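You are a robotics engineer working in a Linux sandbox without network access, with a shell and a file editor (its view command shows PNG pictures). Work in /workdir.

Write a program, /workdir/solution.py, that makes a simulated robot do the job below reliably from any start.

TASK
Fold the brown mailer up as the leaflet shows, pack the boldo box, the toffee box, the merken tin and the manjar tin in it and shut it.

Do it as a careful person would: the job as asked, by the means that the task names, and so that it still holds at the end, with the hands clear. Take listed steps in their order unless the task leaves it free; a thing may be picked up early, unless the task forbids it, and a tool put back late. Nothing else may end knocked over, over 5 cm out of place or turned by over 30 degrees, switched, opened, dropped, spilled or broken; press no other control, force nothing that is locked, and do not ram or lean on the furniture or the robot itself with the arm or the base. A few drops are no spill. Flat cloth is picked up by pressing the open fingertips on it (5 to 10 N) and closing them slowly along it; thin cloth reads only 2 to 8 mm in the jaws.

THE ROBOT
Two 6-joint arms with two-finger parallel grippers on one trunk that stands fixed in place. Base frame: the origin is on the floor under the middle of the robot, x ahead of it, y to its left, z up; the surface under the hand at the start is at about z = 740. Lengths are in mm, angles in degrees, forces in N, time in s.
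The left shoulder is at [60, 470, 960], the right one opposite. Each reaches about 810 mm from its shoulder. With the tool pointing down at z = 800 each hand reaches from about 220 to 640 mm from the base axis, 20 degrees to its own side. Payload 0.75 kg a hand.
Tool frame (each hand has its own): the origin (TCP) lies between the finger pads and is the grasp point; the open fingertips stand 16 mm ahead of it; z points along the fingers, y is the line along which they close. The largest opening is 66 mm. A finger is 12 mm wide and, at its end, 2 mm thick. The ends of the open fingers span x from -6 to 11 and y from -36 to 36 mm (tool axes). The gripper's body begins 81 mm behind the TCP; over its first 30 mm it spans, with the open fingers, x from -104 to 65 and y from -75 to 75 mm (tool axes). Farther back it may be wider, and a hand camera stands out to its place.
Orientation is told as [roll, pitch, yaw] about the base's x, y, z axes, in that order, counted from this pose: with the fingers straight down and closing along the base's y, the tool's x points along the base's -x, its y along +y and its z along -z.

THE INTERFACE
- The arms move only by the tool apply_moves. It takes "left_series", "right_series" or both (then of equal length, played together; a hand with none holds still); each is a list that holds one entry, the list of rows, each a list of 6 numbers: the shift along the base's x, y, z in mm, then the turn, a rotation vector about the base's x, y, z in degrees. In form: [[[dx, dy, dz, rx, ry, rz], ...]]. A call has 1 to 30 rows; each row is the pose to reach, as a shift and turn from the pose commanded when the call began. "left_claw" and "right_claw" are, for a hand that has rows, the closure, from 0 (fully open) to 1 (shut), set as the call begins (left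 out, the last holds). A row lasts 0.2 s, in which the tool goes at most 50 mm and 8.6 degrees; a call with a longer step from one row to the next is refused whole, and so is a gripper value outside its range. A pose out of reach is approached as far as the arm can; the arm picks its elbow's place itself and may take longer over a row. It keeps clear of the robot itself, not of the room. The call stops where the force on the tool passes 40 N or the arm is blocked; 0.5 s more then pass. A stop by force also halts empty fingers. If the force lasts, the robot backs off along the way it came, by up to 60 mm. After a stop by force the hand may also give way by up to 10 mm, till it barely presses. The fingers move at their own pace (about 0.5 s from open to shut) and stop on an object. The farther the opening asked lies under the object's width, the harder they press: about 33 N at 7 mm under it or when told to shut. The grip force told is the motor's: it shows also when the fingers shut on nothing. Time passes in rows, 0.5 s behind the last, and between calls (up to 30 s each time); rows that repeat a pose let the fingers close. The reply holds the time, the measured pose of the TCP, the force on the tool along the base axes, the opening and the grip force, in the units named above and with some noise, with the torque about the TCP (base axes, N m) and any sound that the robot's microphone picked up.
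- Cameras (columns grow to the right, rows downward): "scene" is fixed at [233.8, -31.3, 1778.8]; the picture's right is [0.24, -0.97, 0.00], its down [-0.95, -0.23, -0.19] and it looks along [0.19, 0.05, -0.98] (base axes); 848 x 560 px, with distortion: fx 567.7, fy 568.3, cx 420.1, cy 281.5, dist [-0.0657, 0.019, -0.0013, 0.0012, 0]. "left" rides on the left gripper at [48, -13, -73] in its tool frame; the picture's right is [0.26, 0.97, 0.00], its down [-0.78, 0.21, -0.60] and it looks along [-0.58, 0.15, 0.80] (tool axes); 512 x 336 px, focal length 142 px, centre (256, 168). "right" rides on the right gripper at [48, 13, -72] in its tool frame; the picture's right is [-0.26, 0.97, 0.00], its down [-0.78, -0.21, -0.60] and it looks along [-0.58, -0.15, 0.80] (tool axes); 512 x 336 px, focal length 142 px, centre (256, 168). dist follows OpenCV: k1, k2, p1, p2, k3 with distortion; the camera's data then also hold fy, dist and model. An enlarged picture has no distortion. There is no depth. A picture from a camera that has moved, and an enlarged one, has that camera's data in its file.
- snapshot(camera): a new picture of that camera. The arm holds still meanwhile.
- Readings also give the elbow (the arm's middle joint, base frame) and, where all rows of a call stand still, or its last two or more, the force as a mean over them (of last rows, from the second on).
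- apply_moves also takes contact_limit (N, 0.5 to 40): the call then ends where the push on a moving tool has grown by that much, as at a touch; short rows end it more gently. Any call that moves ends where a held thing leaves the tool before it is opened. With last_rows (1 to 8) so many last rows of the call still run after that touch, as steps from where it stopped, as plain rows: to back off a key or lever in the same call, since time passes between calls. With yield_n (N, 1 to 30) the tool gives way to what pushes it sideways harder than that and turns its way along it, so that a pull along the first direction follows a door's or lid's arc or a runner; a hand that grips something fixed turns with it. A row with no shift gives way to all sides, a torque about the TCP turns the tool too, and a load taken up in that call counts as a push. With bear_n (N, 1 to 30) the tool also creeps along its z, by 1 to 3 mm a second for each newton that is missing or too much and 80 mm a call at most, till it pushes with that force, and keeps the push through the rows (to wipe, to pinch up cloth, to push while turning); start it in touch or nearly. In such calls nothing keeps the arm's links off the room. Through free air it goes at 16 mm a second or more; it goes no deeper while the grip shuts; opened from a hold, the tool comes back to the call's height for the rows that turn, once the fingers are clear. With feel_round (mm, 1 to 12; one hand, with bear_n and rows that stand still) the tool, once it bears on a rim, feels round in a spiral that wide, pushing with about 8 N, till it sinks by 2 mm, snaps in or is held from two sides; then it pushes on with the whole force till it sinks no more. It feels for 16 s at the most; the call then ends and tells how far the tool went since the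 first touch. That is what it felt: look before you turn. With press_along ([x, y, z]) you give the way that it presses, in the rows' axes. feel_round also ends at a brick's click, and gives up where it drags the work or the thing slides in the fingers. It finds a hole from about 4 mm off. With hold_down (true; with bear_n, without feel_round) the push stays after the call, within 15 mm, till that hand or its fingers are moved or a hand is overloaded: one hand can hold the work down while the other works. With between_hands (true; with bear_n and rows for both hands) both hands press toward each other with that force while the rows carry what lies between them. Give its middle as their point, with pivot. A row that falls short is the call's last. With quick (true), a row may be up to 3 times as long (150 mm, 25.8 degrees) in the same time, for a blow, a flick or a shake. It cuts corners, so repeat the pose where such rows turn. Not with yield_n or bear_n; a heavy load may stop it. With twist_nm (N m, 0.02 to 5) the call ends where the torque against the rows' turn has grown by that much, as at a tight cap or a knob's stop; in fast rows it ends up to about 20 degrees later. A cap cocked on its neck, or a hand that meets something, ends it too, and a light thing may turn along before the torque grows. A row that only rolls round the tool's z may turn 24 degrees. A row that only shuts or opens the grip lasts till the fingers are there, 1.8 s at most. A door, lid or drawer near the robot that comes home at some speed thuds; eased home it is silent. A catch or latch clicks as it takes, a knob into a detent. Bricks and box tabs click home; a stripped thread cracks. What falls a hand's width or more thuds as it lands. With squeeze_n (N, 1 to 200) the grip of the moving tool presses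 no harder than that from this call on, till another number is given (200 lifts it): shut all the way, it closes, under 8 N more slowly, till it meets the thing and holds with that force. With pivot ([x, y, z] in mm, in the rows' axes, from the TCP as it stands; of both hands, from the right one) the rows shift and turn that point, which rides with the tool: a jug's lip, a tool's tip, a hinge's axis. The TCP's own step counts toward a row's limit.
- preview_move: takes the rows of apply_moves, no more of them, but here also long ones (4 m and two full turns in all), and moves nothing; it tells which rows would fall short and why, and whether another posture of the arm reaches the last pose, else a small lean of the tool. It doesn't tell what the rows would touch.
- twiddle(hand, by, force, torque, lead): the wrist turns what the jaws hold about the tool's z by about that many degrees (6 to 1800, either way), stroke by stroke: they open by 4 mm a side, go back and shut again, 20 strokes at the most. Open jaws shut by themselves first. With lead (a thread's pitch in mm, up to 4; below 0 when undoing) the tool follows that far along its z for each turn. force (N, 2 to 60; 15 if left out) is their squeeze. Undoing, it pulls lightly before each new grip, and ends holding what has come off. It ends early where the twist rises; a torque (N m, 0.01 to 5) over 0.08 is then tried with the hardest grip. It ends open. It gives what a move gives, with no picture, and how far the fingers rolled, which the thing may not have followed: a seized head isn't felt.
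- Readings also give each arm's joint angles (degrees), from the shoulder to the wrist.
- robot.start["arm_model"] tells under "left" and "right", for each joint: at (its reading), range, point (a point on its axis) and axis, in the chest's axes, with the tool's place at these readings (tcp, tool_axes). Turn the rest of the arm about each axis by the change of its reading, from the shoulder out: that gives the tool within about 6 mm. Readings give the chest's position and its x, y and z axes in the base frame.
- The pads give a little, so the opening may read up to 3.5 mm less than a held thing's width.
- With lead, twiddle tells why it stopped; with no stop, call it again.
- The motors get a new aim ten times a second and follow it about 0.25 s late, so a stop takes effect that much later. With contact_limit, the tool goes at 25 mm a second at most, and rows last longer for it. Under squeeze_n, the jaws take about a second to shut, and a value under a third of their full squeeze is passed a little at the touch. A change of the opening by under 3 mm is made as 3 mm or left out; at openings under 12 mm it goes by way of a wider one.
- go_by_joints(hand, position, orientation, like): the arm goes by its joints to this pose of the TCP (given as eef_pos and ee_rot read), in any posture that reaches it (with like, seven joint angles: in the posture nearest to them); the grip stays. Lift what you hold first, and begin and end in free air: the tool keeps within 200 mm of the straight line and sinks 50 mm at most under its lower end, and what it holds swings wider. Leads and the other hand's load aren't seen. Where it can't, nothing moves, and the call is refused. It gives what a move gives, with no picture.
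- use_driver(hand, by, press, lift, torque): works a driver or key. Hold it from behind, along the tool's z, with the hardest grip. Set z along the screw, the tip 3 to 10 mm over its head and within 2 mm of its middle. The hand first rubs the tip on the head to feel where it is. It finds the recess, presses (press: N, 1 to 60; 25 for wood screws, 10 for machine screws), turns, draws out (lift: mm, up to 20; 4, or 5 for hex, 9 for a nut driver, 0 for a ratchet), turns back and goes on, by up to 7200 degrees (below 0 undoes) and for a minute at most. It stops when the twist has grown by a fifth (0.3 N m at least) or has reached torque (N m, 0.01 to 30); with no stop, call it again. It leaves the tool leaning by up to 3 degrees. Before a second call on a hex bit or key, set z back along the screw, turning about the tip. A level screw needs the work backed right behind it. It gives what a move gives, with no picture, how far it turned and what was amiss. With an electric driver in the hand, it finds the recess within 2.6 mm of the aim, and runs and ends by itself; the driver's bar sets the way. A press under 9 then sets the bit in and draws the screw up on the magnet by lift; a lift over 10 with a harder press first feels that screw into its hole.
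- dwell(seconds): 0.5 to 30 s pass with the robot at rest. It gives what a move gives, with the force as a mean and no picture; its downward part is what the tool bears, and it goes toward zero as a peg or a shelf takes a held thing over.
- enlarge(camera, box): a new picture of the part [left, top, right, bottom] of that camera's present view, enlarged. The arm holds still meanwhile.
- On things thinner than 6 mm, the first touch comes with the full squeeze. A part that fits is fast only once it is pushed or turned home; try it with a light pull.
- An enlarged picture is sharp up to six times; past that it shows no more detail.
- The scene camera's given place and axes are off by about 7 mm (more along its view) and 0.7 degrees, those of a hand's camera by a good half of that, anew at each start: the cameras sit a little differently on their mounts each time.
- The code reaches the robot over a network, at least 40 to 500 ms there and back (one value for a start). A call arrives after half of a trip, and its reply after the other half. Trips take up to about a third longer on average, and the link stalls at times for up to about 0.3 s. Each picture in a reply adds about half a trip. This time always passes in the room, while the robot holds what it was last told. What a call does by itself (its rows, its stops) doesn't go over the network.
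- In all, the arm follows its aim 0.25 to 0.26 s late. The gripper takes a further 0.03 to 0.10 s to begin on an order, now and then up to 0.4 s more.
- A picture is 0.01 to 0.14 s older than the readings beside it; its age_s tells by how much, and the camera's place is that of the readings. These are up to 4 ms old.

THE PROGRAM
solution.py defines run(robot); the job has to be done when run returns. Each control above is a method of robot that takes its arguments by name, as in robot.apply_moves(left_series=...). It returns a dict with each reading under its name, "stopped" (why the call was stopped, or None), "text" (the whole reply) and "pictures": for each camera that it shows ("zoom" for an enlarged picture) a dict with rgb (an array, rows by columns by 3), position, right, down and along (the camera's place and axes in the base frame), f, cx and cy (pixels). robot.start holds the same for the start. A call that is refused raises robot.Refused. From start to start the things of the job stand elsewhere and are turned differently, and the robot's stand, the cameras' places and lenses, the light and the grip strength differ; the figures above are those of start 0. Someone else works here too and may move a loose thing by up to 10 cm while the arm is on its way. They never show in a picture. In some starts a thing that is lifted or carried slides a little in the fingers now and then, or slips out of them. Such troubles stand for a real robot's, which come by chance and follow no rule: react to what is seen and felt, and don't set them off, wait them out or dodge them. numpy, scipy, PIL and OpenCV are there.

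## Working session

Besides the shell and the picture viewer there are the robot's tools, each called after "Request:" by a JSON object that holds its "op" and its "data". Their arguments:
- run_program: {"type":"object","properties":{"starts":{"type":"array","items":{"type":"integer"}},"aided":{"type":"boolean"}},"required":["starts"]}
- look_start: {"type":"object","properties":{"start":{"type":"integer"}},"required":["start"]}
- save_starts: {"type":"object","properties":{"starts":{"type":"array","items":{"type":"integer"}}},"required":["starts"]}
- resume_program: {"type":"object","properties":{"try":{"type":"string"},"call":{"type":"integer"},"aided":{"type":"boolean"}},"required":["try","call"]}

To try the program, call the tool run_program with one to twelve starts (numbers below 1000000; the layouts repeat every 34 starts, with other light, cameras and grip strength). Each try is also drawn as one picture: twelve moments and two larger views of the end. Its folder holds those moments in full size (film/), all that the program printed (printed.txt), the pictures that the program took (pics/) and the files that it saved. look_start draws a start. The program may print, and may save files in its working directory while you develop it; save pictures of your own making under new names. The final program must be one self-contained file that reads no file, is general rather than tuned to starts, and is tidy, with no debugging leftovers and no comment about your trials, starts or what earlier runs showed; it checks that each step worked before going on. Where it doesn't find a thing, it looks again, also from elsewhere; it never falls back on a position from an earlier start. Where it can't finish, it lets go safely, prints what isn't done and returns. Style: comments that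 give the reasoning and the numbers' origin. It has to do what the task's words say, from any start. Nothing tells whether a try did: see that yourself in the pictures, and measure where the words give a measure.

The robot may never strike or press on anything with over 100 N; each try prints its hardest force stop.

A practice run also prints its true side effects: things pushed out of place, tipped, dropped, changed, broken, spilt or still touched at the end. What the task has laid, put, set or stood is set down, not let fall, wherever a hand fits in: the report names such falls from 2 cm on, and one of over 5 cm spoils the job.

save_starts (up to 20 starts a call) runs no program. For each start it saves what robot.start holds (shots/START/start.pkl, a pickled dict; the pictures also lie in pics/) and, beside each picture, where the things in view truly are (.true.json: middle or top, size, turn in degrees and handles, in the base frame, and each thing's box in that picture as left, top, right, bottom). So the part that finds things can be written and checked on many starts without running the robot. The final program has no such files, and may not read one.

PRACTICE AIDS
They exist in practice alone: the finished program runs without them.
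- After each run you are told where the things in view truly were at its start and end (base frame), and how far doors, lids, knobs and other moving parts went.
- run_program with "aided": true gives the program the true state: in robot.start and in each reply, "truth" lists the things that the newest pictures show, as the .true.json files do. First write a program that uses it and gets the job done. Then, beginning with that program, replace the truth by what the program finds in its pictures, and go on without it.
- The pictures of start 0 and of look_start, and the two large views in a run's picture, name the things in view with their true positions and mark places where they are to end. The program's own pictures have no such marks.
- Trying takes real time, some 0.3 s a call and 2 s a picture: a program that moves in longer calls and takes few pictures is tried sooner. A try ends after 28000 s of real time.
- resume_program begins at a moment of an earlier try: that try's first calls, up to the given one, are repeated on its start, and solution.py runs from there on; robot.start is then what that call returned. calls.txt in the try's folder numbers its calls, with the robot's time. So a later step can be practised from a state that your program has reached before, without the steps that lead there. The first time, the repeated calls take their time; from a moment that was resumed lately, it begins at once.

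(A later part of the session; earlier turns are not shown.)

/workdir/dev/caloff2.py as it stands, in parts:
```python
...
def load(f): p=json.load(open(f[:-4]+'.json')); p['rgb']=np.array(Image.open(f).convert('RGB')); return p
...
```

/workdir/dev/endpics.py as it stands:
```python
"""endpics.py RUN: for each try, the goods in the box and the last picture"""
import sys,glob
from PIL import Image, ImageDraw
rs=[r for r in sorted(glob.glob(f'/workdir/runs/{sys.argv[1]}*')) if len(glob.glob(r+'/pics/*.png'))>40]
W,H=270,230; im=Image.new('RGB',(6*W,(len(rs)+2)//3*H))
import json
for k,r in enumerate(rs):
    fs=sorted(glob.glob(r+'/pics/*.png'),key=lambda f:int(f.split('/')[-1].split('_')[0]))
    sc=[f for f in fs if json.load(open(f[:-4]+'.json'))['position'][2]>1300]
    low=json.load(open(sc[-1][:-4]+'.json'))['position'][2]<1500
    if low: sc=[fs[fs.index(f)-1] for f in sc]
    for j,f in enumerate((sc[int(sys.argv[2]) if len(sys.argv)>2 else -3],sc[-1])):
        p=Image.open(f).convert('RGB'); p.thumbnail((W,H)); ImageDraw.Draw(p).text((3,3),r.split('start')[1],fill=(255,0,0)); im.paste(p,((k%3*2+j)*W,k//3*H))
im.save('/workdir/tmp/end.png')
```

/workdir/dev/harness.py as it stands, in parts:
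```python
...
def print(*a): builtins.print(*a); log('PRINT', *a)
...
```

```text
truly, at the end (base frame, mm): brown mailer middle [400.0, -7.0, 741.0], turned -84.0 degrees; boldo box middle [400.0, 7.0, 758.0], turned 8.0 degrees; brown mailer right wall top middle [409.0, -107.0, 801.0], turned to 81.4 degrees (shut 90.0, open 0.0); brown mailer left wall top middle [390.0, 93.0, 801.0], turned to 85.5 degrees (shut 90.0, open 0.0); brown mailer right lid wing middle [409.0, -99.0, 776.0], turned to 89.0 degrees (shut 90.0, open 0.0); brown mailer right front ear middle [377.0, -110.0, 770.0], turned to 89.5 degrees (shut 90.0, open 0.0); brown mailer right outer wall middle [410.0, -110.0, 771.0], turned to 89.6 degrees (shut 90.0, open 0.0); brown mailer right inner wall middle [409.0, -103.0, 773.0], turned to 97.8 degrees (shut 90.0, open 0.0); brown mailer left outer wall middle [390.0, 96.0, 771.0], turned to 89.5 degrees (shut 90.0, open 0.0); brown mailer left lid wing middle [391.0, 84.0, 777.0], turned to 92.8 degrees (shut 90.0, open 0.0); brown mailer left inner wall middle [390.0, 89.0, 772.0], turned to 93.8 degrees (shut 90.0, open 0.0); brown mailer left front ear middle [358.0, 90.0, 770.0], turned to 89.5 degrees (shut 90.0, open 0.0); brown mailer lid middle [400.0, -7.0, 798.0], turned to 91.1 degrees (shut 90.0, open 0.0); brown mailer front wall middle [343.0, -12.0, 771.0], turned to 89.1 degrees (shut 90.0, open 0.0); brown mailer tuck flap middle [346.0, -12.0, 770.0], turned to 88.4 degrees (shut 90.0, open 0.0); brown mailer back wall middle [455.0, -1.0, 771.0], turned to 91.3 degrees (shut 90.0, open 0.0)
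truly, parts that move: brown mailer left outer wall turns from 90 (shut) to 0 (open) degrees: -0 at the start, -0.8 to 90.4 on the way, 89.5 at the end; brown mailer left wall top turns from 90 (shut) to 0 (open) degrees: 0 at the start, -0.4 to 137.5 on the way, 85.5 at the end; brown mailer right back ear turns from 90 (shut) to 0 (open) degrees: 0 at the start, -1.2 to 137 on the way, 89.5 at the end; brown mailer right lid wing turns from 90 (shut) to 0 (open) degrees: 0 at the start, 0 to 149 on the way, 89 at the end; brown mailer left inner wall turns from 90 (shut) to 0 (open) degrees: 0 at the start, 0 to 100.2 on the way, 93.8 at the end; brown mailer left front ear turns from 90 (shut) to 0 (open) degrees: -0 at the start, -0.3 to 131.1 on the way, 89.5 at the end; brown mailer left back ear turns from 90 (shut) to 0 (open) degrees: 0 at the start, -0.9 to 136.7 on the way, 89.5 at the end; brown mailer back wall turns from 90 (shut) to 0 (open) degrees: -0 at the start, -0 to 137 on the way, 91.3 at the end
The mailer is folded, packed and shut.

start 1050: the program ran to its end; ended at 1691 s after 966 calls; force stops 0; side effects: none; picture: runs/104_start1050/film.png
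truly, at the start (base frame, mm): brown mailer middle [276.0, -87.0, 741.0], turned -107.0 degrees; boldo box middle [488.0, 300.0, 755.0], turned -170.0 degrees; brown mailer inside top [279.0, -88.0, 743.0], turned -107.0 degrees; toffee box middle [520.0, 183.0, 751.0], turned -176.0 degrees; merken tin middle [426.0, -470.0, 755.0], turned 154.0 degrees; manjar tin middle [360.0, -358.0, 755.0], turned 116.0 degrees; brown mailer left wall top middle [323.0, 72.0, 741.0], turned to 0.0 degrees (shut 90.0, open 0.0); brown mailer left inner wall middle [332.0, 103.0, 741.0], turned to 0.0 degrees (shut 90.0, open 0.0); brown mailer left outer wall middle [314.0, 40.0, 741.0], turned to -0.0 degrees (shut 90.0, open 0.0); brown mailer left back ear middle [393.0, 8.0, 741.0], turned to 0.0 degrees (shut 90.0, open 0.0); brown mailer left front ear middle [230.0, 57.0, 741.0], turned to -0.0 degrees (shut 90.0, open 0.0); brown mailer left lid wing middle [472.0, -27.0, 741.0], turned to 0.0 degrees (shut 90.0, open 0.0); brown mailer back wall middle [358.0, -112.0, 741.0], turned to -0.0 degrees (shut 90.0, open 0.0); brown mailer right lid wing middle [407.0, -245.0, 741.0], turned to 0.0 degrees (shut 90.0, open 0.0); brown mailer front wall middle [193.0, -62.0, 741.0], turned to 0.0 degrees (shut 90.0, open 0.0); brown mailer lid middle [439.0, -136.0, 741.0], turned to -0.0 degrees (shut 90.0, open 0.0)
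truly, at the end (base frame, mm): brown mailer middle [405.0, -1.0, 741.0], turned -90.0 degrees; boldo box middle [405.0, 9.0, 758.0], turned 179.0 degrees; brown mailer inside top [409.0, -1.0, 743.0], turned -90.0 degrees; toffee box middle [409.0, 60.0, 754.0], turned 176.0 degrees; merken tin middle [540.0, -457.0, 755.0], turned 154.0 degrees; manjar tin middle [561.0, -389.0, 755.0], turned 117.0 degrees; brown mailer left lid wing middle [463.0, 113.0, 856.0], turned to 0.1 degrees (shut 90.0, open 0.0); brown mailer right lid wing middle [463.0, -114.0, 856.0], turned to -0.5 degrees (shut 90.0, open 0.0); brown mailer right wall top middle [406.0, -101.0, 801.0], turned to 80.8 degrees (shut 90.0, open 0.0); brown mailer left wall top middle [405.0, 100.0, 801.0], turned to 83.7 degrees (shut 90.0, open 0.0); brown mailer tuck flap middle [464.0, 0.0, 936.0], turned to -0.0 degrees (shut 90.0, open 0.0); brown mailer right outer wall middle [406.0, -104.0, 771.0], turned to 89.6 degrees (shut 90.0, open 0.0); brown mailer left outer wall middle [405.0, 103.0, 771.0], turned to 89.6 degrees (shut 90.0, open 0.0); brown mailer right inner wall middle [406.0, -97.0, 773.0], turned to 98.4 degrees (shut 90.0, open 0.0); brown mailer right front ear middle [375.0, -101.0, 769.0], turned to 89.5 degrees (shut 90.0, open 0.0); brown mailer left inner wall middle [405.0, 96.0, 772.0], turned to 95.5 degrees (shut 90.0, open 0.0)
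truly, parts that move: brown mailer left wall top turns from 90 (shut) to 0 (open) degrees: 0 at the start, -0.3 to 136.9 on the way, 83.7 at the end; brown mailer left inner wall turns from 90 (shut) to 0 (open) degrees: 0 at the start, 0 to 109.3 on the way, 95.5 at the end; brown mailer left outer wall turns from 90 (shut) to 0 (open) degrees: -0 at the start, -0.3 to 90.3 on the way, 89.6 at the end; brown mailer left back ear turns from 90 (shut) to 0 (open) degrees: 0 at the start, -1 to 139.6 on the way, 89.5 at the end; brown mailer left front ear turns from 90 (shut) to 0 (open) degrees: -0 at the start, -0.5 to 134 on the way, 89.5 at the end; brown mailer left lid wing turns from 90 (shut) to 0 (open) degrees: 0 at the start, 0 to 0.1 on the way, 0.1 at the end; brown mailer back wall turns from 90 (shut) to 0 (open) degrees: -0 at the start, -0 to 137.1 on the way, 89.7 at the end; brown mailer right lid wing turns from 90 (shut) to 0 (open) degrees: 0 at the start, -0.5 to 0.1 on the way, -0.5 at the end
packing the manjar tin: the manjar tin could not be taken; looking again
packing the manjar tin: the manjar tin could not be taken; looking again
packing the manjar tin: the manjar tin could not be taken; looking again
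packing the manjar tin: the manjar tin could not be taken; looking again
Not done: packing the manjar tin, and all after it (packing the manjar tin did not work in 4 tries).

start 1051: the program ran to its end; ended at 2076 s after 881 calls; force stops 0; side effects: none; picture: runs/104_start1051/film.png
truly, at the start (base frame, mm): brown mailer middle [244.0, -64.0, 741.0], turned -91.0 degrees; boldo box middle [412.0, 409.0, 755.0], turned -82.0 degrees; brown mailer inside top [248.0, -64.0, 743.0], turned -91.0 degrees; toffee box middle [428.0, 292.0, 751.0], turned -88.0 degrees; merken tin middle [404.0, -356.0, 755.0], turned 148.0 degrees; manjar tin middle [507.0, -235.0, 755.0], turned 123.0 degrees; brown mailer right lid wing middle [412.0, -182.0, 741.0], turned to 0.0 degrees (shut 90.0, open 0.0); brown mailer right back ear middle [326.0, -191.0, 741.0], turned to 0.0 degrees (shut 90.0, open 0.0); brown mailer lid middle [414.0, -68.0, 741.0], turned to -0.0 degrees (shut 90.0, open 0.0); brown mailer left back ear middle [331.0, 59.0, 741.0], turned to 0.0 degrees (shut 90.0, open 0.0); brown mailer back wall middle [330.0, -66.0, 741.0], turned to -0.0 degrees (shut 90.0, open 0.0); brown mailer right outer wall middle [241.0, -197.0, 741.0], turned to -0.0 degrees (shut 90.0, open 0.0); brown mailer right wall top middle [240.0, -230.0, 741.0], turned to 0.0 degrees (shut 90.0, open 0.0); brown mailer left wall top middle [248.0, 102.0, 741.0], turned to 0.0 degrees (shut 90.0, open 0.0); brown mailer tuck flap middle [495.0, -70.0, 741.0], turned to -0.0 degrees (shut 90.0, open 0.0); brown mailer left inner wall middle [248.0, 134.0, 741.0], turned to 0.0 degrees (shut 90.0, open 0.0)
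truly, at the end (base frame, mm): brown mailer middle [403.0, -6.0, 741.0], turned -85.0 degrees; boldo box middle [396.0, 6.0, 758.0], turned -175.0 degrees; brown mailer right wall top middle [412.0, -106.0, 801.0], turned to 84.0 degrees (shut 90.0, open 0.0); brown mailer left wall top middle [394.0, 94.0, 801.0], turned to 85.2 degrees (shut 90.0, open 0.0); brown mailer right lid wing middle [412.0, -97.0, 776.0], turned to 90.9 degrees (shut 90.0, open 0.0); brown mailer right front ear middle [381.0, -109.0, 770.0], turned to 89.5 degrees (shut 90.0, open 0.0); brown mailer right outer wall middle [413.0, -109.0, 771.0], turned to 89.6 degrees (shut 90.0, open 0.0); brown mailer right inner wall middle [412.0, -102.0, 772.0], turned to 95.3 degrees (shut 90.0, open 0.0); brown mailer left lid wing middle [395.0, 85.0, 777.0], turned to 90.6 degrees (shut 90.0, open 0.0); brown mailer left outer wall middle [394.0, 97.0, 771.0], turned to 89.5 degrees (shut 90.0, open 0.0); brown mailer left inner wall middle [394.0, 90.0, 772.0], turned to 94.1 degrees (shut 90.0, open 0.0); brown mailer lid middle [403.0, -6.0, 798.0], turned to 91.1 degrees (shut 90.0, open 0.0); brown mailer front wall middle [347.0, -11.0, 771.0], turned to 89.1 degrees (shut 90.0, open 0.0); brown mailer tuck flap middle [350.0, -11.0, 770.0], turned to 88.4 degrees (shut 90.0, open 0.0); brown mailer back wall middle [459.0, -1.0, 771.0], turned to 91.3 degrees (shut 90.0, open 0.0); leaflet middle [721.0, -26.0, 873.0], turned -90.0 degrees
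truly, parts that move: brown mailer right lid wing turns from 90 (shut) to 0 (open) degrees: 0 at the start, 0 to 151.9 on the way, 90.9 at the end; brown mailer right back ear turns from 90 (shut) to 0 (open) degrees: 0 at the start, -1.2 to 139.2 on the way, 89.5 at the end; brown mailer lid turns from 90 (shut) to 0 (open) degrees: -0 at the start, -5.6 to 91.1 on the way, 91.1 at the end; brown mailer left back ear turns from 90 (shut) to 0 (open) degrees: 0 at the start, -1.1 to 138.9 on the way, 89.5 at the end; brown mailer back wall turns from 90 (shut) to 0 (open) degrees: -0 at the start, -0 to 136.8 on the way, 91.3 at the end; brown mailer right outer wall turns from 90 (shut) to 0 (open) degrees: -0 at the start, -0 to 89.9 on the way, 89.6 at the end; brown mailer right wall top turns from 90 (shut) to 0 (open) degrees: 0 at the start, -0.3 to 137.1 on the way, 84 at the end; brown mailer left wall top turns from 90 (shut) to 0 (open) degrees: 0 at the start, -0.3 to 134.5 on the way, 85.2 at the end
The mailer is folded, packed and shut.

start 1052: the program ran to its end; ended at 1746 s after 856 calls; force stops 0; side effects: none; picture: runs/104_start1052/film.png
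truly, at the start (base frame, mm): brown mailer middle [283.0, 16.0, 741.0], turned -86.0 degrees; boldo box middle [555.0, 277.0, 755.0], turned -59.0 degrees; brown mailer inside top [287.0, 16.0, 743.0], turned -86.0 degrees; toffee box middle [338.0, 295.0, 751.0], turned 68.0 degrees; merken tin middle [544.0, -257.0, 755.0], turned 60.0 degrees; manjar tin middle [434.0, -216.0, 755.0], turned -90.0 degrees; brown mailer right outer wall middle [293.0, -117.0, 741.0], turned to -0.0 degrees (shut 90.0, open 0.0); brown mailer right wall top middle [296.0, -150.0, 741.0], turned to 0.0 degrees (shut 90.0, open 0.0); brown mailer right front ear middle [208.0, -115.0, 741.0], turned to -0.0 degrees (shut 90.0, open 0.0); brown mailer left back ear middle [359.0, 147.0, 741.0], turned to 0.0 degrees (shut 90.0, open 0.0); brown mailer left lid wing middle [446.0, 142.0, 741.0], turned to 0.0 degrees (shut 90.0, open 0.0); brown mailer left inner wall middle [269.0, 213.0, 741.0], turned to 0.0 degrees (shut 90.0, open 0.0); brown mailer right back ear middle [377.0, -102.0, 741.0], turned to 0.0 degrees (shut 90.0, open 0.0); brown mailer right inner wall middle [298.0, -182.0, 741.0], turned to 0.0 degrees (shut 90.0, open 0.0); brown mailer left wall top middle [271.0, 181.0, 741.0], turned to 0.0 degrees (shut 90.0, open 0.0); brown mailer front wall middle [198.0, 10.0, 741.0], turned to 0.0 degrees (shut 90.0, open 0.0)
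truly, at the end (base frame, mm): brown mailer middle [383.0, 7.0, 741.0], turned -85.0 degrees; boldo box middle [380.0, 26.0, 758.0], turned -178.0 degrees; brown mailer left wall top middle [374.0, 107.0, 801.0], turned to 82.5 degrees (shut 90.0, open 0.0); brown mailer right wall top middle [392.0, -93.0, 801.0], turned to 81.4 degrees (shut 90.0, open 0.0); brown mailer left lid wing middle [375.0, 97.0, 777.0], turned to 94.3 degrees (shut 90.0, open 0.0); brown mailer left outer wall middle [374.0, 110.0, 771.0], turned to 89.6 degrees (shut 90.0, open 0.0); brown mailer left inner wall middle [374.0, 103.0, 772.0], turned to 96.7 degrees (shut 90.0, open 0.0); brown mailer left front ear middle [342.0, 104.0, 770.0], turned to 89.5 degrees (shut 90.0, open 0.0); brown mailer right outer wall middle [392.0, -96.0, 771.0], turned to 89.6 degrees (shut 90.0, open 0.0); brown mailer right lid wing middle [391.0, -84.0, 777.0], turned to 92.1 degrees (shut 90.0, open 0.0); brown mailer right front ear middle [360.0, -95.0, 770.0], turned to 89.5 degrees (shut 90.0, open 0.0); brown mailer right inner wall middle [391.0, -89.0, 773.0], turned to 97.9 degrees (shut 90.0, open 0.0); brown mailer lid middle [383.0, 7.0, 798.0], turned to 91.1 degrees (shut 90.0, open 0.0); brown mailer back wall middle [438.0, 12.0, 771.0], turned to 91.3 degrees (shut 90.0, open 0.0); brown mailer front wall middle [326.0, 2.0, 771.0], turned to 89.1 degrees (shut 90.0, open 0.0); brown mailer tuck flap middle [329.0, 2.0, 770.0], turned to 88.4 degrees (shut 90.0, open 0.0)
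truly, parts that move: brown mailer right outer wall turns from 90 (shut) to 0 (open) degrees: -0 at the start, -0 to 90 on the way, 89.6 at the end; brown mailer right wall top turns from 90 (shut) to 0 (open) degrees: 0 at the start, -0.4 to 124.2 on the way, 81.4 at the end; brown mailer right front ear turns from 90 (shut) to 0 (open) degrees: -0 at the start, -1.3 to 135.9 on the way, 89.5 at the end; brown mailer left back ear turns from 90 (shut) to 0 (open) degrees: 0 at the start, -1 to 138.8 on the way, 89.5 at the end; brown mailer left lid wing turns from 90 (shut) to 0 (open) degrees: 0 at the start, 0 to 157.6 on the way, 94.3 at the end; brown mailer left inner wall turns from 90 (shut) to 0 (open) degrees: 0 at the start, 0 to 107 on the way, 96.7 at the end; brown mailer right back ear turns from 90 (shut) to 0 (open) degrees: 0 at the start, -1.2 to 138.4 on the way, 89.5 at the end; brown mailer right inner wall turns from 90 (shut) to 0 (open) degrees: 0 at the start, -0.5 to 110.2 on the way, 97.9 at the end
The mailer is folded, packed and shut.

start 1053: the program ran to its end; ended at 1967 s after 868 calls; force stops 0; side effects: none; picture: runs/104_start1053/film.png
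truly, at the start (base frame, mm): brown mailer middle [335.0, 77.0, 741.0], turned -79.0 degrees; boldo box middle [306.0, 412.0, 755.0], turned 46.0 degrees; brown mailer inside top [339.0, 77.0, 743.0], turned -79.0 degrees; toffee box middle [574.0, 447.0, 751.0], turned 106.0 degrees; merken tin middle [528.0, -107.0, 755.0], turned -43.0 degrees; manjar tin middle [512.0, -264.0, 755.0], turned -6.0 degrees; brown mailer left back ear middle [394.0, 216.0, 741.0], turned to 0.0 degrees (shut 90.0, open 0.0); brown mailer left inner wall middle [296.0, 271.0, 741.0], turned to 0.0 degrees (shut 90.0, open 0.0); brown mailer left wall top middle [303.0, 239.0, 741.0], turned to 0.0 degrees (shut 90.0, open 0.0); brown mailer left outer wall middle [309.0, 207.0, 741.0], turned to -0.0 degrees (shut 90.0, open 0.0); brown mailer left lid wing middle [481.0, 222.0, 741.0], turned to 0.0 degrees (shut 90.0, open 0.0); brown mailer left front ear middle [228.0, 182.0, 741.0], turned to -0.0 degrees (shut 90.0, open 0.0); brown mailer back wall middle [420.0, 94.0, 741.0], turned to -0.0 degrees (shut 90.0, open 0.0); brown mailer lid middle [502.0, 110.0, 741.0], turned to -0.0 degrees (shut 90.0, open 0.0); brown mailer right front ear middle [277.0, -62.0, 741.0], turned to -0.0 degrees (shut 90.0, open 0.0); brown mailer right outer wall middle [361.0, -54.0, 741.0], turned to -0.0 degrees (shut 90.0, open 0.0)
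truly, at the end (base frame, mm): brown mailer middle [399.0, -6.0, 741.0], turned -86.0 degrees; boldo box middle [397.0, 7.0, 758.0], turned 6.0 degrees; brown mailer right wall top middle [406.0, -106.0, 801.0], turned to 81.2 degrees (shut 90.0, open 0.0); brown mailer left wall top middle [392.0, 94.0, 801.0], turned to 83.7 degrees (shut 90.0, open 0.0); brown mailer right lid wing middle [406.0, -96.0, 777.0], turned to 92.7 degrees (shut 90.0, open 0.0); brown mailer right outer wall middle [406.0, -109.0, 771.0], turned to 89.6 degrees (shut 90.0, open 0.0); brown mailer right front ear middle [374.0, -108.0, 770.0], turned to 89.5 degrees (shut 90.0, open 0.0); brown mailer right inner wall middle [406.0, -102.0, 773.0], turned to 98.1 degrees (shut 90.0, open 0.0); brown mailer left lid wing middle [393.0, 86.0, 777.0], turned to 91.1 degrees (shut 90.0, open 0.0); brown mailer left outer wall middle [391.0, 98.0, 771.0], turned to 89.6 degrees (shut 90.0, open 0.0); brown mailer left inner wall middle [392.0, 91.0, 772.0], turned to 95.5 degrees (shut 90.0, open 0.0); brown mailer left front ear middle [360.0, 92.0, 770.0], turned to 89.5 degrees (shut 90.0, open 0.0); brown mailer lid middle [399.0, -6.0, 798.0], turned to 91.1 degrees (shut 90.0, open 0.0); brown mailer front wall middle [342.0, -10.0, 771.0], turned to 89.1 degrees (shut 90.0, open 0.0); brown mailer tuck flap middle [345.0, -9.0, 770.0], turned to 88.4 degrees (shut 90.0, open 0.0); brown mailer back wall middle [454.0, -2.0, 771.0], turned to 91.3 degrees (shut 90.0, open 0.0)
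truly, parts that move: brown mailer left back ear turns from 90 (shut) to 0 (open) degrees: 0 at the start, -1.6 to 137.3 on the way, 89.5 at the end; brown mailer left inner wall turns from 90 (shut) to 0 (open) degrees: 0 at the start, 0 to 108.6 on the way, 95.5 at the end; brown mailer left wall top turns from 90 (shut) to 0 (open) degrees: 0 at the start, -0.4 to 134.7 on the way, 83.7 at the end; brown mailer left outer wall turns from 90 (shut) to 0 (open) degrees: -0 at the start, -0.7 to 90.3 on the way, 89.6 at the end; brown mailer left lid wing turns from 90 (shut) to 0 (open) degrees: 0 at the start, 0 to 152.4 on the way, 91.1 at the end; brown mailer left front ear turns from 90 (shut) to 0 (open) degrees: -0 at the start, -0.9 to 134.9 on the way, 89.5 at the end; brown mailer back wall turns from 90 (shut) to 0 (open) degrees: -0 at the start, -0 to 137.3 on the way, 91.3 at the end; brown mailer lid turns from 90 (shut) to 0 (open) degrees: -0 at the start, -1.8 to 91.1 on the way, 91.1 at the end
The mailer is folded, packed and shut.

start 1024: the program ran to its end; ended at 1726 s after 856 calls; force stops 0; side effects: none; picture: runs/104_start1024/film.png
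truly, at the start (base frame, mm): brown mailer middle [304.0, -147.0, 741.0], turned -118.0 degrees; boldo box middle [534.0, 96.0, 755.0], turned 1.0 degrees; brown mailer inside top [308.0, -148.0, 743.0], turned -118.0 degrees; toffee box middle [410.0, 175.0, 751.0], turned 30.0 degrees; merken tin middle [347.0, -405.0, 755.0], turned 161.0 degrees; manjar tin middle [541.0, -354.0, 755.0], turned -169.0 degrees; brown mailer left wall top middle [381.0, 0.0, 741.0], turned to 0.0 degrees (shut 90.0, open 0.0); brown mailer left outer wall middle [366.0, -29.0, 741.0], turned to -0.0 degrees (shut 90.0, open 0.0); brown mailer left inner wall middle [396.0, 29.0, 741.0], turned to 0.0 degrees (shut 90.0, open 0.0); brown mailer left front ear middle [287.0, 3.0, 741.0], turned to -0.0 degrees (shut 90.0, open 0.0); brown mailer right back ear middle [321.0, -296.0, 741.0], turned to 0.0 degrees (shut 90.0, open 0.0); brown mailer right lid wing middle [403.0, -327.0, 741.0], turned to 0.0 degrees (shut 90.0, open 0.0); brown mailer left back ear middle [437.0, -75.0, 741.0], turned to 0.0 degrees (shut 90.0, open 0.0); brown mailer right outer wall middle [242.0, -264.0, 741.0], turned to -0.0 degrees (shut 90.0, open 0.0); brown mailer back wall middle [381.0, -187.0, 741.0], turned to -0.0 degrees (shut 90.0, open 0.0); brown mailer right wall top middle [227.0, -293.0, 741.0], turned to 0.0 degrees (shut 90.0, open 0.0)
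truly, at the end (base frame, mm): brown mailer middle [406.0, 1.0, 741.0], turned -86.0 degrees; boldo box middle [407.0, 16.0, 758.0], turned 6.0 degrees; brown mailer left wall top middle [399.0, 101.0, 801.0], turned to 84.3 degrees (shut 90.0, open 0.0); brown mailer right wall top middle [414.0, -99.0, 801.0], turned to 81.3 degrees (shut 90.0, open 0.0); brown mailer left lid wing middle [400.0, 92.0, 777.0], turned to 92.1 degrees (shut 90.0, open 0.0); brown mailer left outer wall middle [399.0, 105.0, 771.0], turned to 89.6 degrees (shut 90.0, open 0.0); brown mailer left inner wall middle [399.0, 97.0, 772.0], turned to 95.0 degrees (shut 90.0, open 0.0); brown mailer right front ear middle [382.0, -101.0, 770.0], turned to 89.5 degrees (shut 90.0, open 0.0); brown mailer right lid wing middle [414.0, -90.0, 776.0], turned to 90.1 degrees (shut 90.0, open 0.0); brown mailer right outer wall middle [414.0, -102.0, 771.0], turned to 89.6 degrees (shut 90.0, open 0.0); brown mailer left front ear middle [367.0, 99.0, 770.0], turned to 89.5 degrees (shut 90.0, open 0.0); brown mailer right inner wall middle [414.0, -95.0, 773.0], turned to 98.0 degrees (shut 90.0, open 0.0); brown mailer lid middle [407.0, 1.0, 798.0], turned to 91.1 degrees (shut 90.0, open 0.0); brown mailer front wall middle [350.0, -3.0, 771.0], turned to 89.1 degrees (shut 90.0, open 0.0); brown mailer tuck flap middle [353.0, -3.0, 770.0], turned to 88.4 degrees (shut 90.0, open 0.0); brown mailer back wall middle [462.0, 6.0, 771.0], turned to 91.3 degrees (shut 90.0, open 0.0)
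truly, parts that move: brown mailer left wall top turns from 90 (shut) to 0 (open) degrees: 0 at the start, -0.3 to 135.8 on the way, 84.3 at the end; brown mailer left outer wall turns from 90 (shut) to 0 (open) degrees: -0 at the start, -0.7 to 90 on the way, 89.6 at the end; brown mailer left inner wall turns from 90 (shut) to 0 (open) degrees: 0 at the start, 0 to 101.1 on the way, 95 at the end; brown mailer left front ear turns from 90 (shut) to 0 (open) degrees: -0 at the start, -0.1 to 131.1 on the way, 89.5 at the end; brown mailer right back ear turns from 90 (shut) to 0 (open) degrees: 0 at the start, -1.2 to 139.3 on the way, 89.5 at the end; brown mailer right lid wing turns from 90 (shut) to 0 (open) degrees: 0 at the start, 0 to 150.7 on the way, 90.1 at the end; brown mailer left back ear turns from 90 (shut) to 0 (open) degrees: 0 at the start, -0.9 to 136.7 on the way, 89.5 at the end; brown mailer right outer wall turns from 90 (shut) to 0 (open) degrees: -0 at the start, -0 to 89.7 on the way, 89.6 at the end
putting the manjar tin aside: the move was stopped: stopped in row 5 (right hand): the held thing left the tool; the commanded pose is now the measured one; looking again
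The mailer is folded, packed and shut.

start 1031: the program ran to its end; ended at 1899 s after 853 calls; force stops 0; side effects: none; picture: runs/104_start1031/film.png
truly, at the start (base frame, mm): brown mailer middle [384.0, 99.0, 741.0], turned -67.0 degrees; boldo box middle [527.0, 422.0, 755.0], turned 37.0 degrees; brown mailer inside top [387.0, 101.0, 743.0], turned -67.0 degrees; toffee box middle [656.0, 379.0, 751.0], turned -144.0 degrees; merken tin middle [498.0, -167.0, 755.0], turned 143.0 degrees; manjar tin middle [478.0, -317.0, 755.0], turned 85.0 degrees; brown mailer right front ear middle [354.0, -49.0, 741.0], turned to -0.0 degrees (shut 90.0, open 0.0); brown mailer right wall top middle [448.0, -53.0, 741.0], turned to 0.0 degrees (shut 90.0, open 0.0); brown mailer right inner wall middle [461.0, -83.0, 741.0], turned to 0.0 degrees (shut 90.0, open 0.0); brown mailer right outer wall middle [435.0, -23.0, 741.0], turned to -0.0 degrees (shut 90.0, open 0.0); brown mailer left lid wing middle [497.0, 271.0, 741.0], turned to 0.0 degrees (shut 90.0, open 0.0); brown mailer left back ear middle [413.0, 247.0, 741.0], turned to 0.0 degrees (shut 90.0, open 0.0); brown mailer front wall middle [305.0, 66.0, 741.0], turned to 0.0 degrees (shut 90.0, open 0.0); brown mailer left inner wall middle [306.0, 282.0, 741.0], turned to 0.0 degrees (shut 90.0, open 0.0); brown mailer left wall top middle [319.0, 252.0, 741.0], turned to 0.0 degrees (shut 90.0, open 0.0); brown mailer left outer wall middle [332.0, 222.0, 741.0], turned to -0.0 degrees (shut 90.0, open 0.0)
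truly, at the end (base frame, mm): brown mailer middle [396.0, 5.0, 741.0], turned -87.0 degrees; boldo box middle [396.0, 23.0, 758.0], turned 2.0 degrees; brown mailer left wall top middle [390.0, 105.0, 801.0], turned to 83.9 degrees (shut 90.0, open 0.0); brown mailer right wall top middle [401.0, -95.0, 801.0], turned to 81.4 degrees (shut 90.0, open 0.0); brown mailer left lid wing middle [391.0, 97.0, 777.0], turned to 90.4 degrees (shut 90.0, open 0.0); brown mailer left outer wall middle [390.0, 109.0, 771.0], turned to 89.6 degrees (shut 90.0, open 0.0); brown mailer left inner wall middle [390.0, 101.0, 772.0], turned to 95.3 degrees (shut 90.0, open 0.0); brown mailer left front ear middle [358.0, 103.0, 770.0], turned to 89.5 degrees (shut 90.0, open 0.0); brown mailer right lid wing middle [401.0, -86.0, 776.0], turned to 91.5 degrees (shut 90.0, open 0.0); brown mailer right outer wall middle [401.0, -98.0, 771.0], turned to 89.6 degrees (shut 90.0, open 0.0); brown mailer right front ear middle [369.0, -96.0, 770.0], turned to 89.5 degrees (shut 90.0, open 0.0); brown mailer right inner wall middle [401.0, -91.0, 773.0], turned to 97.8 degrees (shut 90.0, open 0.0); brown mailer lid middle [396.0, 5.0, 798.0], turned to 91.1 degrees (shut 90.0, open 0.0); brown mailer front wall middle [339.0, 2.0, 771.0], turned to 89.1 degrees (shut 90.0, open 0.0); brown mailer tuck flap middle [342.0, 2.0, 770.0], turned to 88.4 degrees (shut 90.0, open 0.0); brown mailer back wall middle [451.0, 8.0, 771.0], turned to 91.3 degrees (shut 90.0, open 0.0)
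truly, parts that move: brown mailer right front ear turns from 90 (shut) to 0 (open) degrees: -0 at the start, -1.2 to 131.4 on the way, 89.5 at the end; brown mailer right wall top turns from 90 (shut) to 0 (open) degrees: 0 at the start, -0.4 to 133 on the way, 81.4 at the end; brown mailer right inner wall turns from 90 (shut) to 0 (open) degrees: 0 at the start, 0 to 107.7 on the way, 97.8 at the end; brown mailer right outer wall turns from 90 (shut) to 0 (open) degrees: -0 at the start, -0 to 89.9 on the way, 89.6 at the end; brown mailer left lid wing turns from 90 (shut) to 0 (open) degrees: 0 at the start, 0 to 151.2 on the way, 90.4 at the end; brown mailer left back ear turns from 90 (shut) to 0 (open) degrees: 0 at the start, -1.8 to 136 on the way, 89.5 at the end; brown mailer front wall turns from 90 (shut) to 0 (open) degrees: 0 at the start, -0.1 to 137.1 on the way, 89.1 at the end; brown mailer left inner wall turns from 90 (shut) to 0 (open) degrees: 0 at the start, 0 to 106.2 on the way, 95.3 at the end
The mailer is folded, packed and shut.
```

```bash
cd /workdir; timeout 200 python3 dev/endpics.py 104; cd runs/104_start1050; ls pics | grep png | sort -n | tail -60 | tr '\n' ' '; tail -60 calls.txt | tr '\n' ';'
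```

```text
830_right.png 832_scene.png 836_right.png 841_right.png 843_scene.png 847_right.png 852_right.png 854_scene.png 858_right.png 863_right.png 865_scene.png 869_right.png 874_right.png 876_scene.png 880_right.png 883_zoom.png 884_zoom.png 885_zoom.png 889_right.png 891_scene.png 895_right.png 900_right.png 902_scene.png 906_right.png 911_right.png 913_scene.png 917_right.png 922_right.png 924_scene.png 928_right.png 933_right.png 935_scene.png 939_right.png 944_right.png 946_scene.png 950_right.png 953_zoom.png 954_zoom.png 955_zoom.png 959_right.png 961_scene.png 965_right.png 970_right.png 972_scene.png 976_right.png 981_right.png 983_scene.png 987_right.png 992_right.png 994_scene.png 998_right.png 1003_right.png 1005_scene.png 1009_right.png 1014_right.png 1016_scene.png 1020_right.png 1023_zoom.png 1024_zoom.png 1025_zoom.png 907 1625.6 s go_by_joints;908 1628.3 s go_by_joints;909 1629.6 s go_by_joints;910 1630.6 s apply_moves;911 1630.7 s snapshot;912 1632.1 s go_by_joints;913 1632.2 s snapshot;914 1634.9 s go_by_joints;915 1636.1 s go_by_joints;916 1636.9 s apply_moves;917 1637.0 s snapshot;918 1638.2 s go_by_joints;919 1640.8 s go_by_joints;920 1642.1 s go_by_joints;921 1643.1 s apply_moves;922 1643.2 s snapshot;923 1644.6 s go_by_joints;924 1644.7 s snapshot;925 1647.4 s go_by_joints;926 1648.6 s go_by_joints;927 1649.4 s apply_moves;928 1649.5 s snapshot;929 1650.8 s go_by_joints;930 1653.4 s go_by_joints;931 1654.7 s go_by_joints;932 1655.7 s apply_moves;933 1655.8 s snapshot;934 1657.2 s go_by_joints;935 1657.2 s snapshot;936 1660.0 s go_by_joints;937 1661.2 s go_by_joints;938 1661.9 s apply_moves;939 1662.0 s snapshot;940 1663.3 s go_by_joints;941 1665.9 s go_by_joints;942 1667.2 s go_by_joints;943 1668.2 s apply_moves;944 1668.3 s snapshot;945 1669.7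 s go_by_joints;946 1669.8 s snapshot;947 1672.5 s go_by_joints;948 1673.7 s go_by_joints;949 1674.5 s apply_moves;950 1674.6 s snapshot;951 1675.8 s go_by_joints;952 1678.5 s go_by_joints;953 1679.8 s go_by_joints;954 1680.8 s apply_moves;955 1680.9 s snapshot;956 1682.3 s go_by_joints;957 1682.4 s snapshot;958 1685.1 s go_by_joints;959 1686.3 s go_by_joints;960 1687.1 s apply_moves;961 1687.2 s snapshot;962 1688.4 s go_by_joints;963 1690.3 s go_by_joints;964 1690.3 s enlarge;965 1690.5 s enlarge;966 1690.6 s enlarge;Traceback (most recent call last):
  File "/workdir/dev/endpics.py", line 10, in <module>
    low=json.load(open(sc[-1][:-4]+'.json'))['position'][2]<1500
                       ~~^^^^
IndexError: list index out of range
```

View /workdir/tmp/end.png

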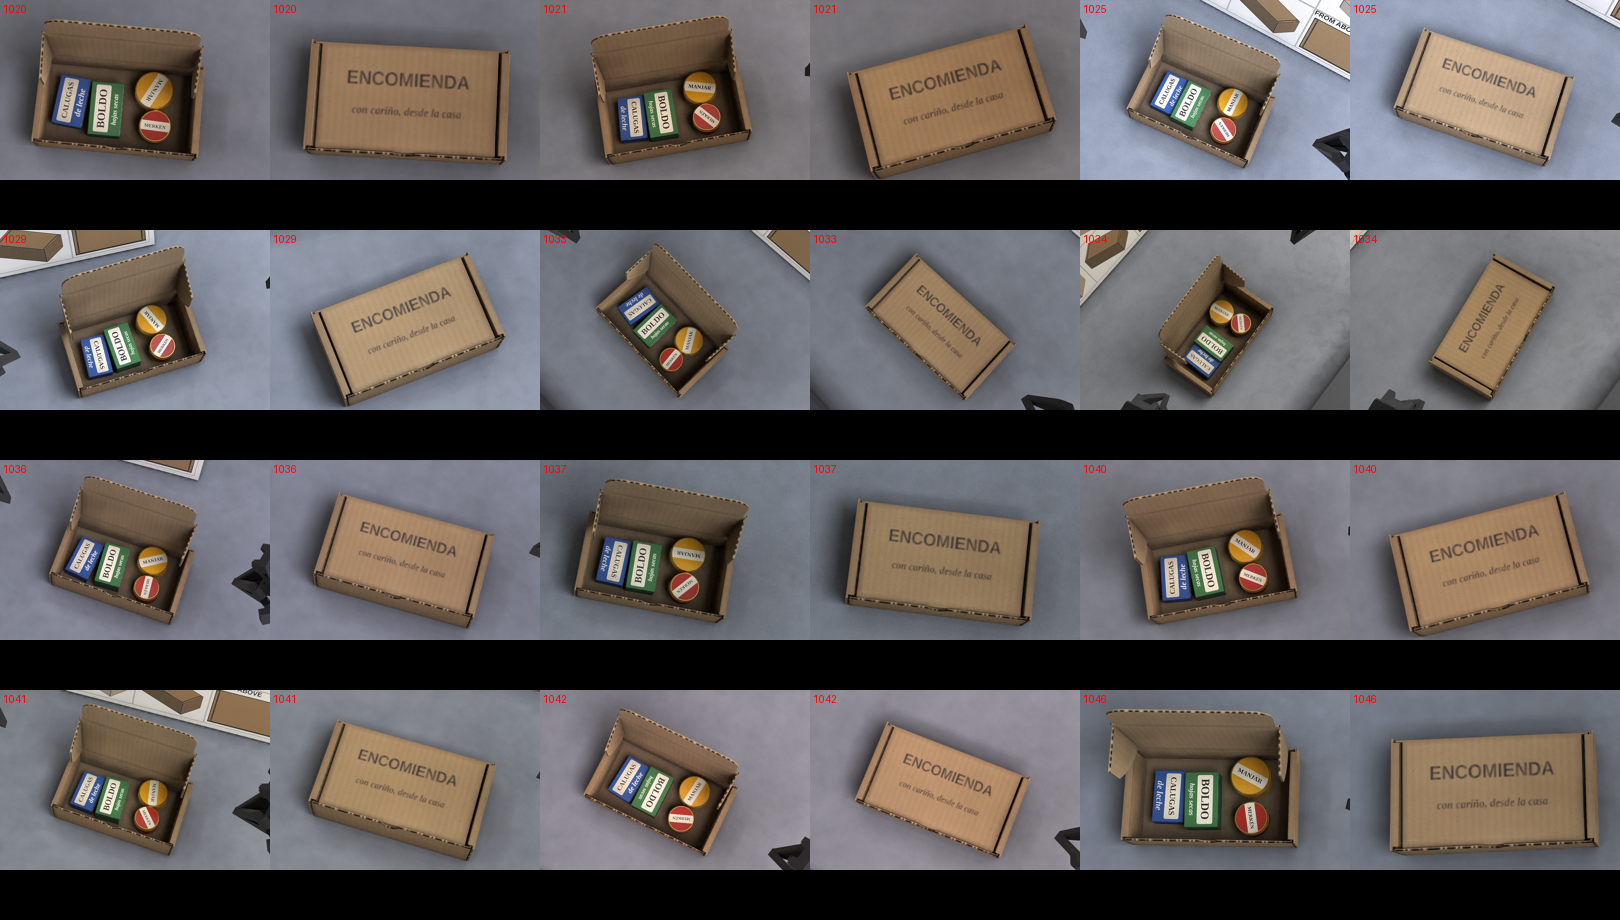

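View /workdir/runs/104_start1050/film.png

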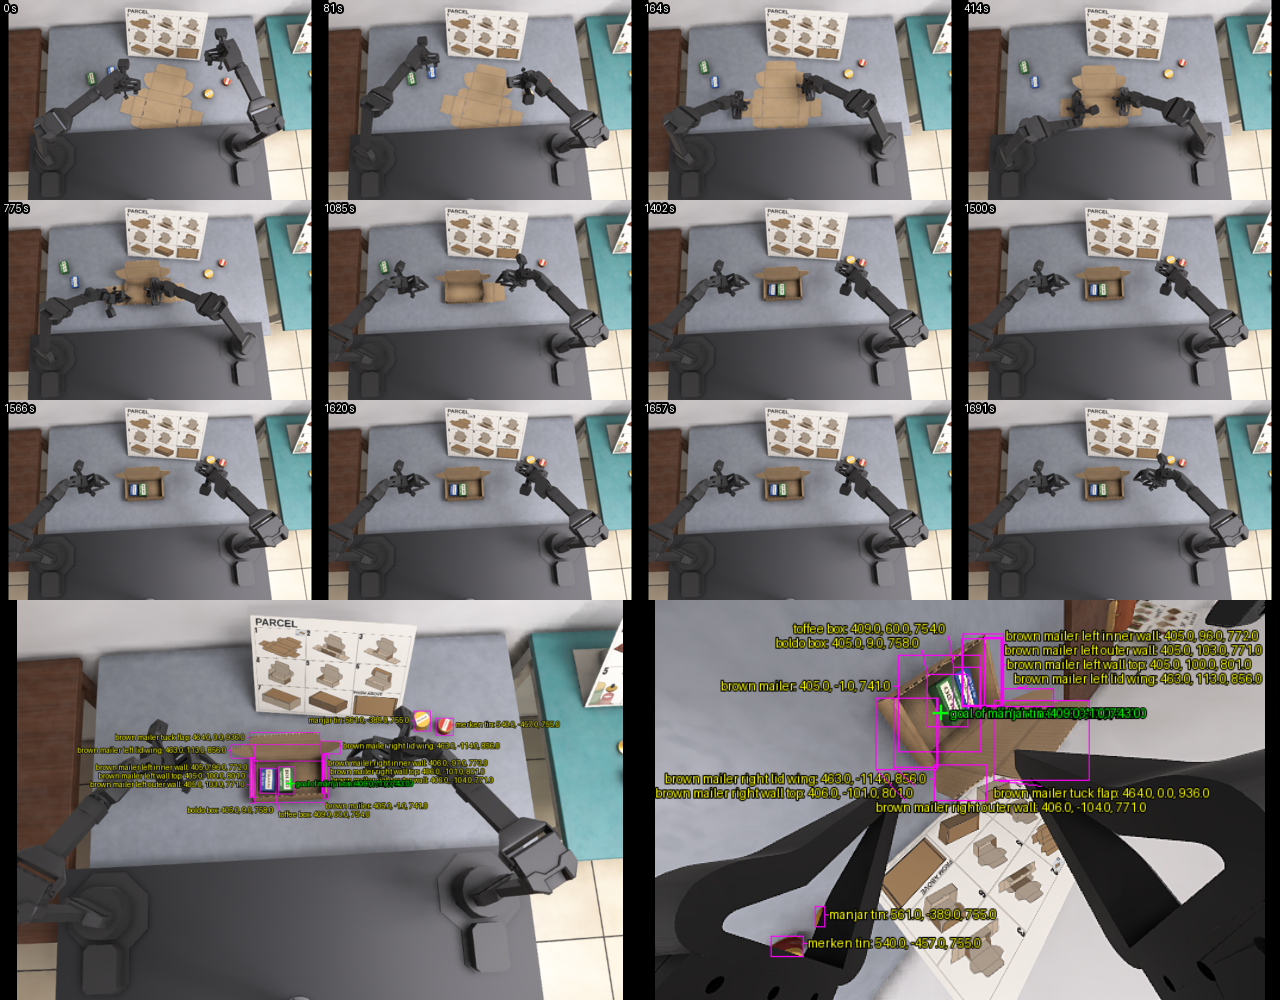

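```bash
cd /workdir; sed -i "s/\['position'\]\[2\]>1300/['position'][2]>1150/" dev/endpics.py; timeout 200 python3 dev/endpics.py 104; cd runs/104_start1050; ls pics | grep png | sort -n | tail -90 | head -32 | tr '\n' ' '; python3 - <<'E'
from PIL import Image
import glob,json
fs=['1003_right','1005_scene','1009_right','1014_right','1016_scene','1020_right']
im=Image.new('RGB',(1536,672))
for k,f in enumerate(fs):
    p=Image.open(f'pics/{f}.png').convert('RGB'); p.thumbnail((512,336)); im.paste(p,(k%3*512,k//3*336))
    print(f,json.load(open(f'pics/{f}.json'))['position'])
im.save('/workdir/tmp/a.png')
E
```

```text
715_zoom.png 716_zoom.png 717_zoom.png 721_left.png 738_zoom.png 739_zoom.png 740_zoom.png 744_right.png 751_right.png 754_right.png 756_scene.png 760_right.png 765_right.png 767_scene.png 771_right.png 776_right.png 778_scene.png 782_right.png 787_right.png 789_scene.png 793_right.png 796_zoom.png 797_zoom.png 798_zoom.png 813_zoom.png 814_zoom.png 815_zoom.png 819_right.png 821_scene.png 825_right.png 830_right.png 832_scene.png 1003_right [554.8, -408.8, 920.9]
1005_scene [27.2, -61.5, 2131.5]
1009_right [354.5, -291.0, 1073.1]
1014_right [555.3, -408.4, 922.2]
1016_scene [27.2, -61.5, 2131.5]
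1020_right [355.4, -291.2, 1073.1]
```

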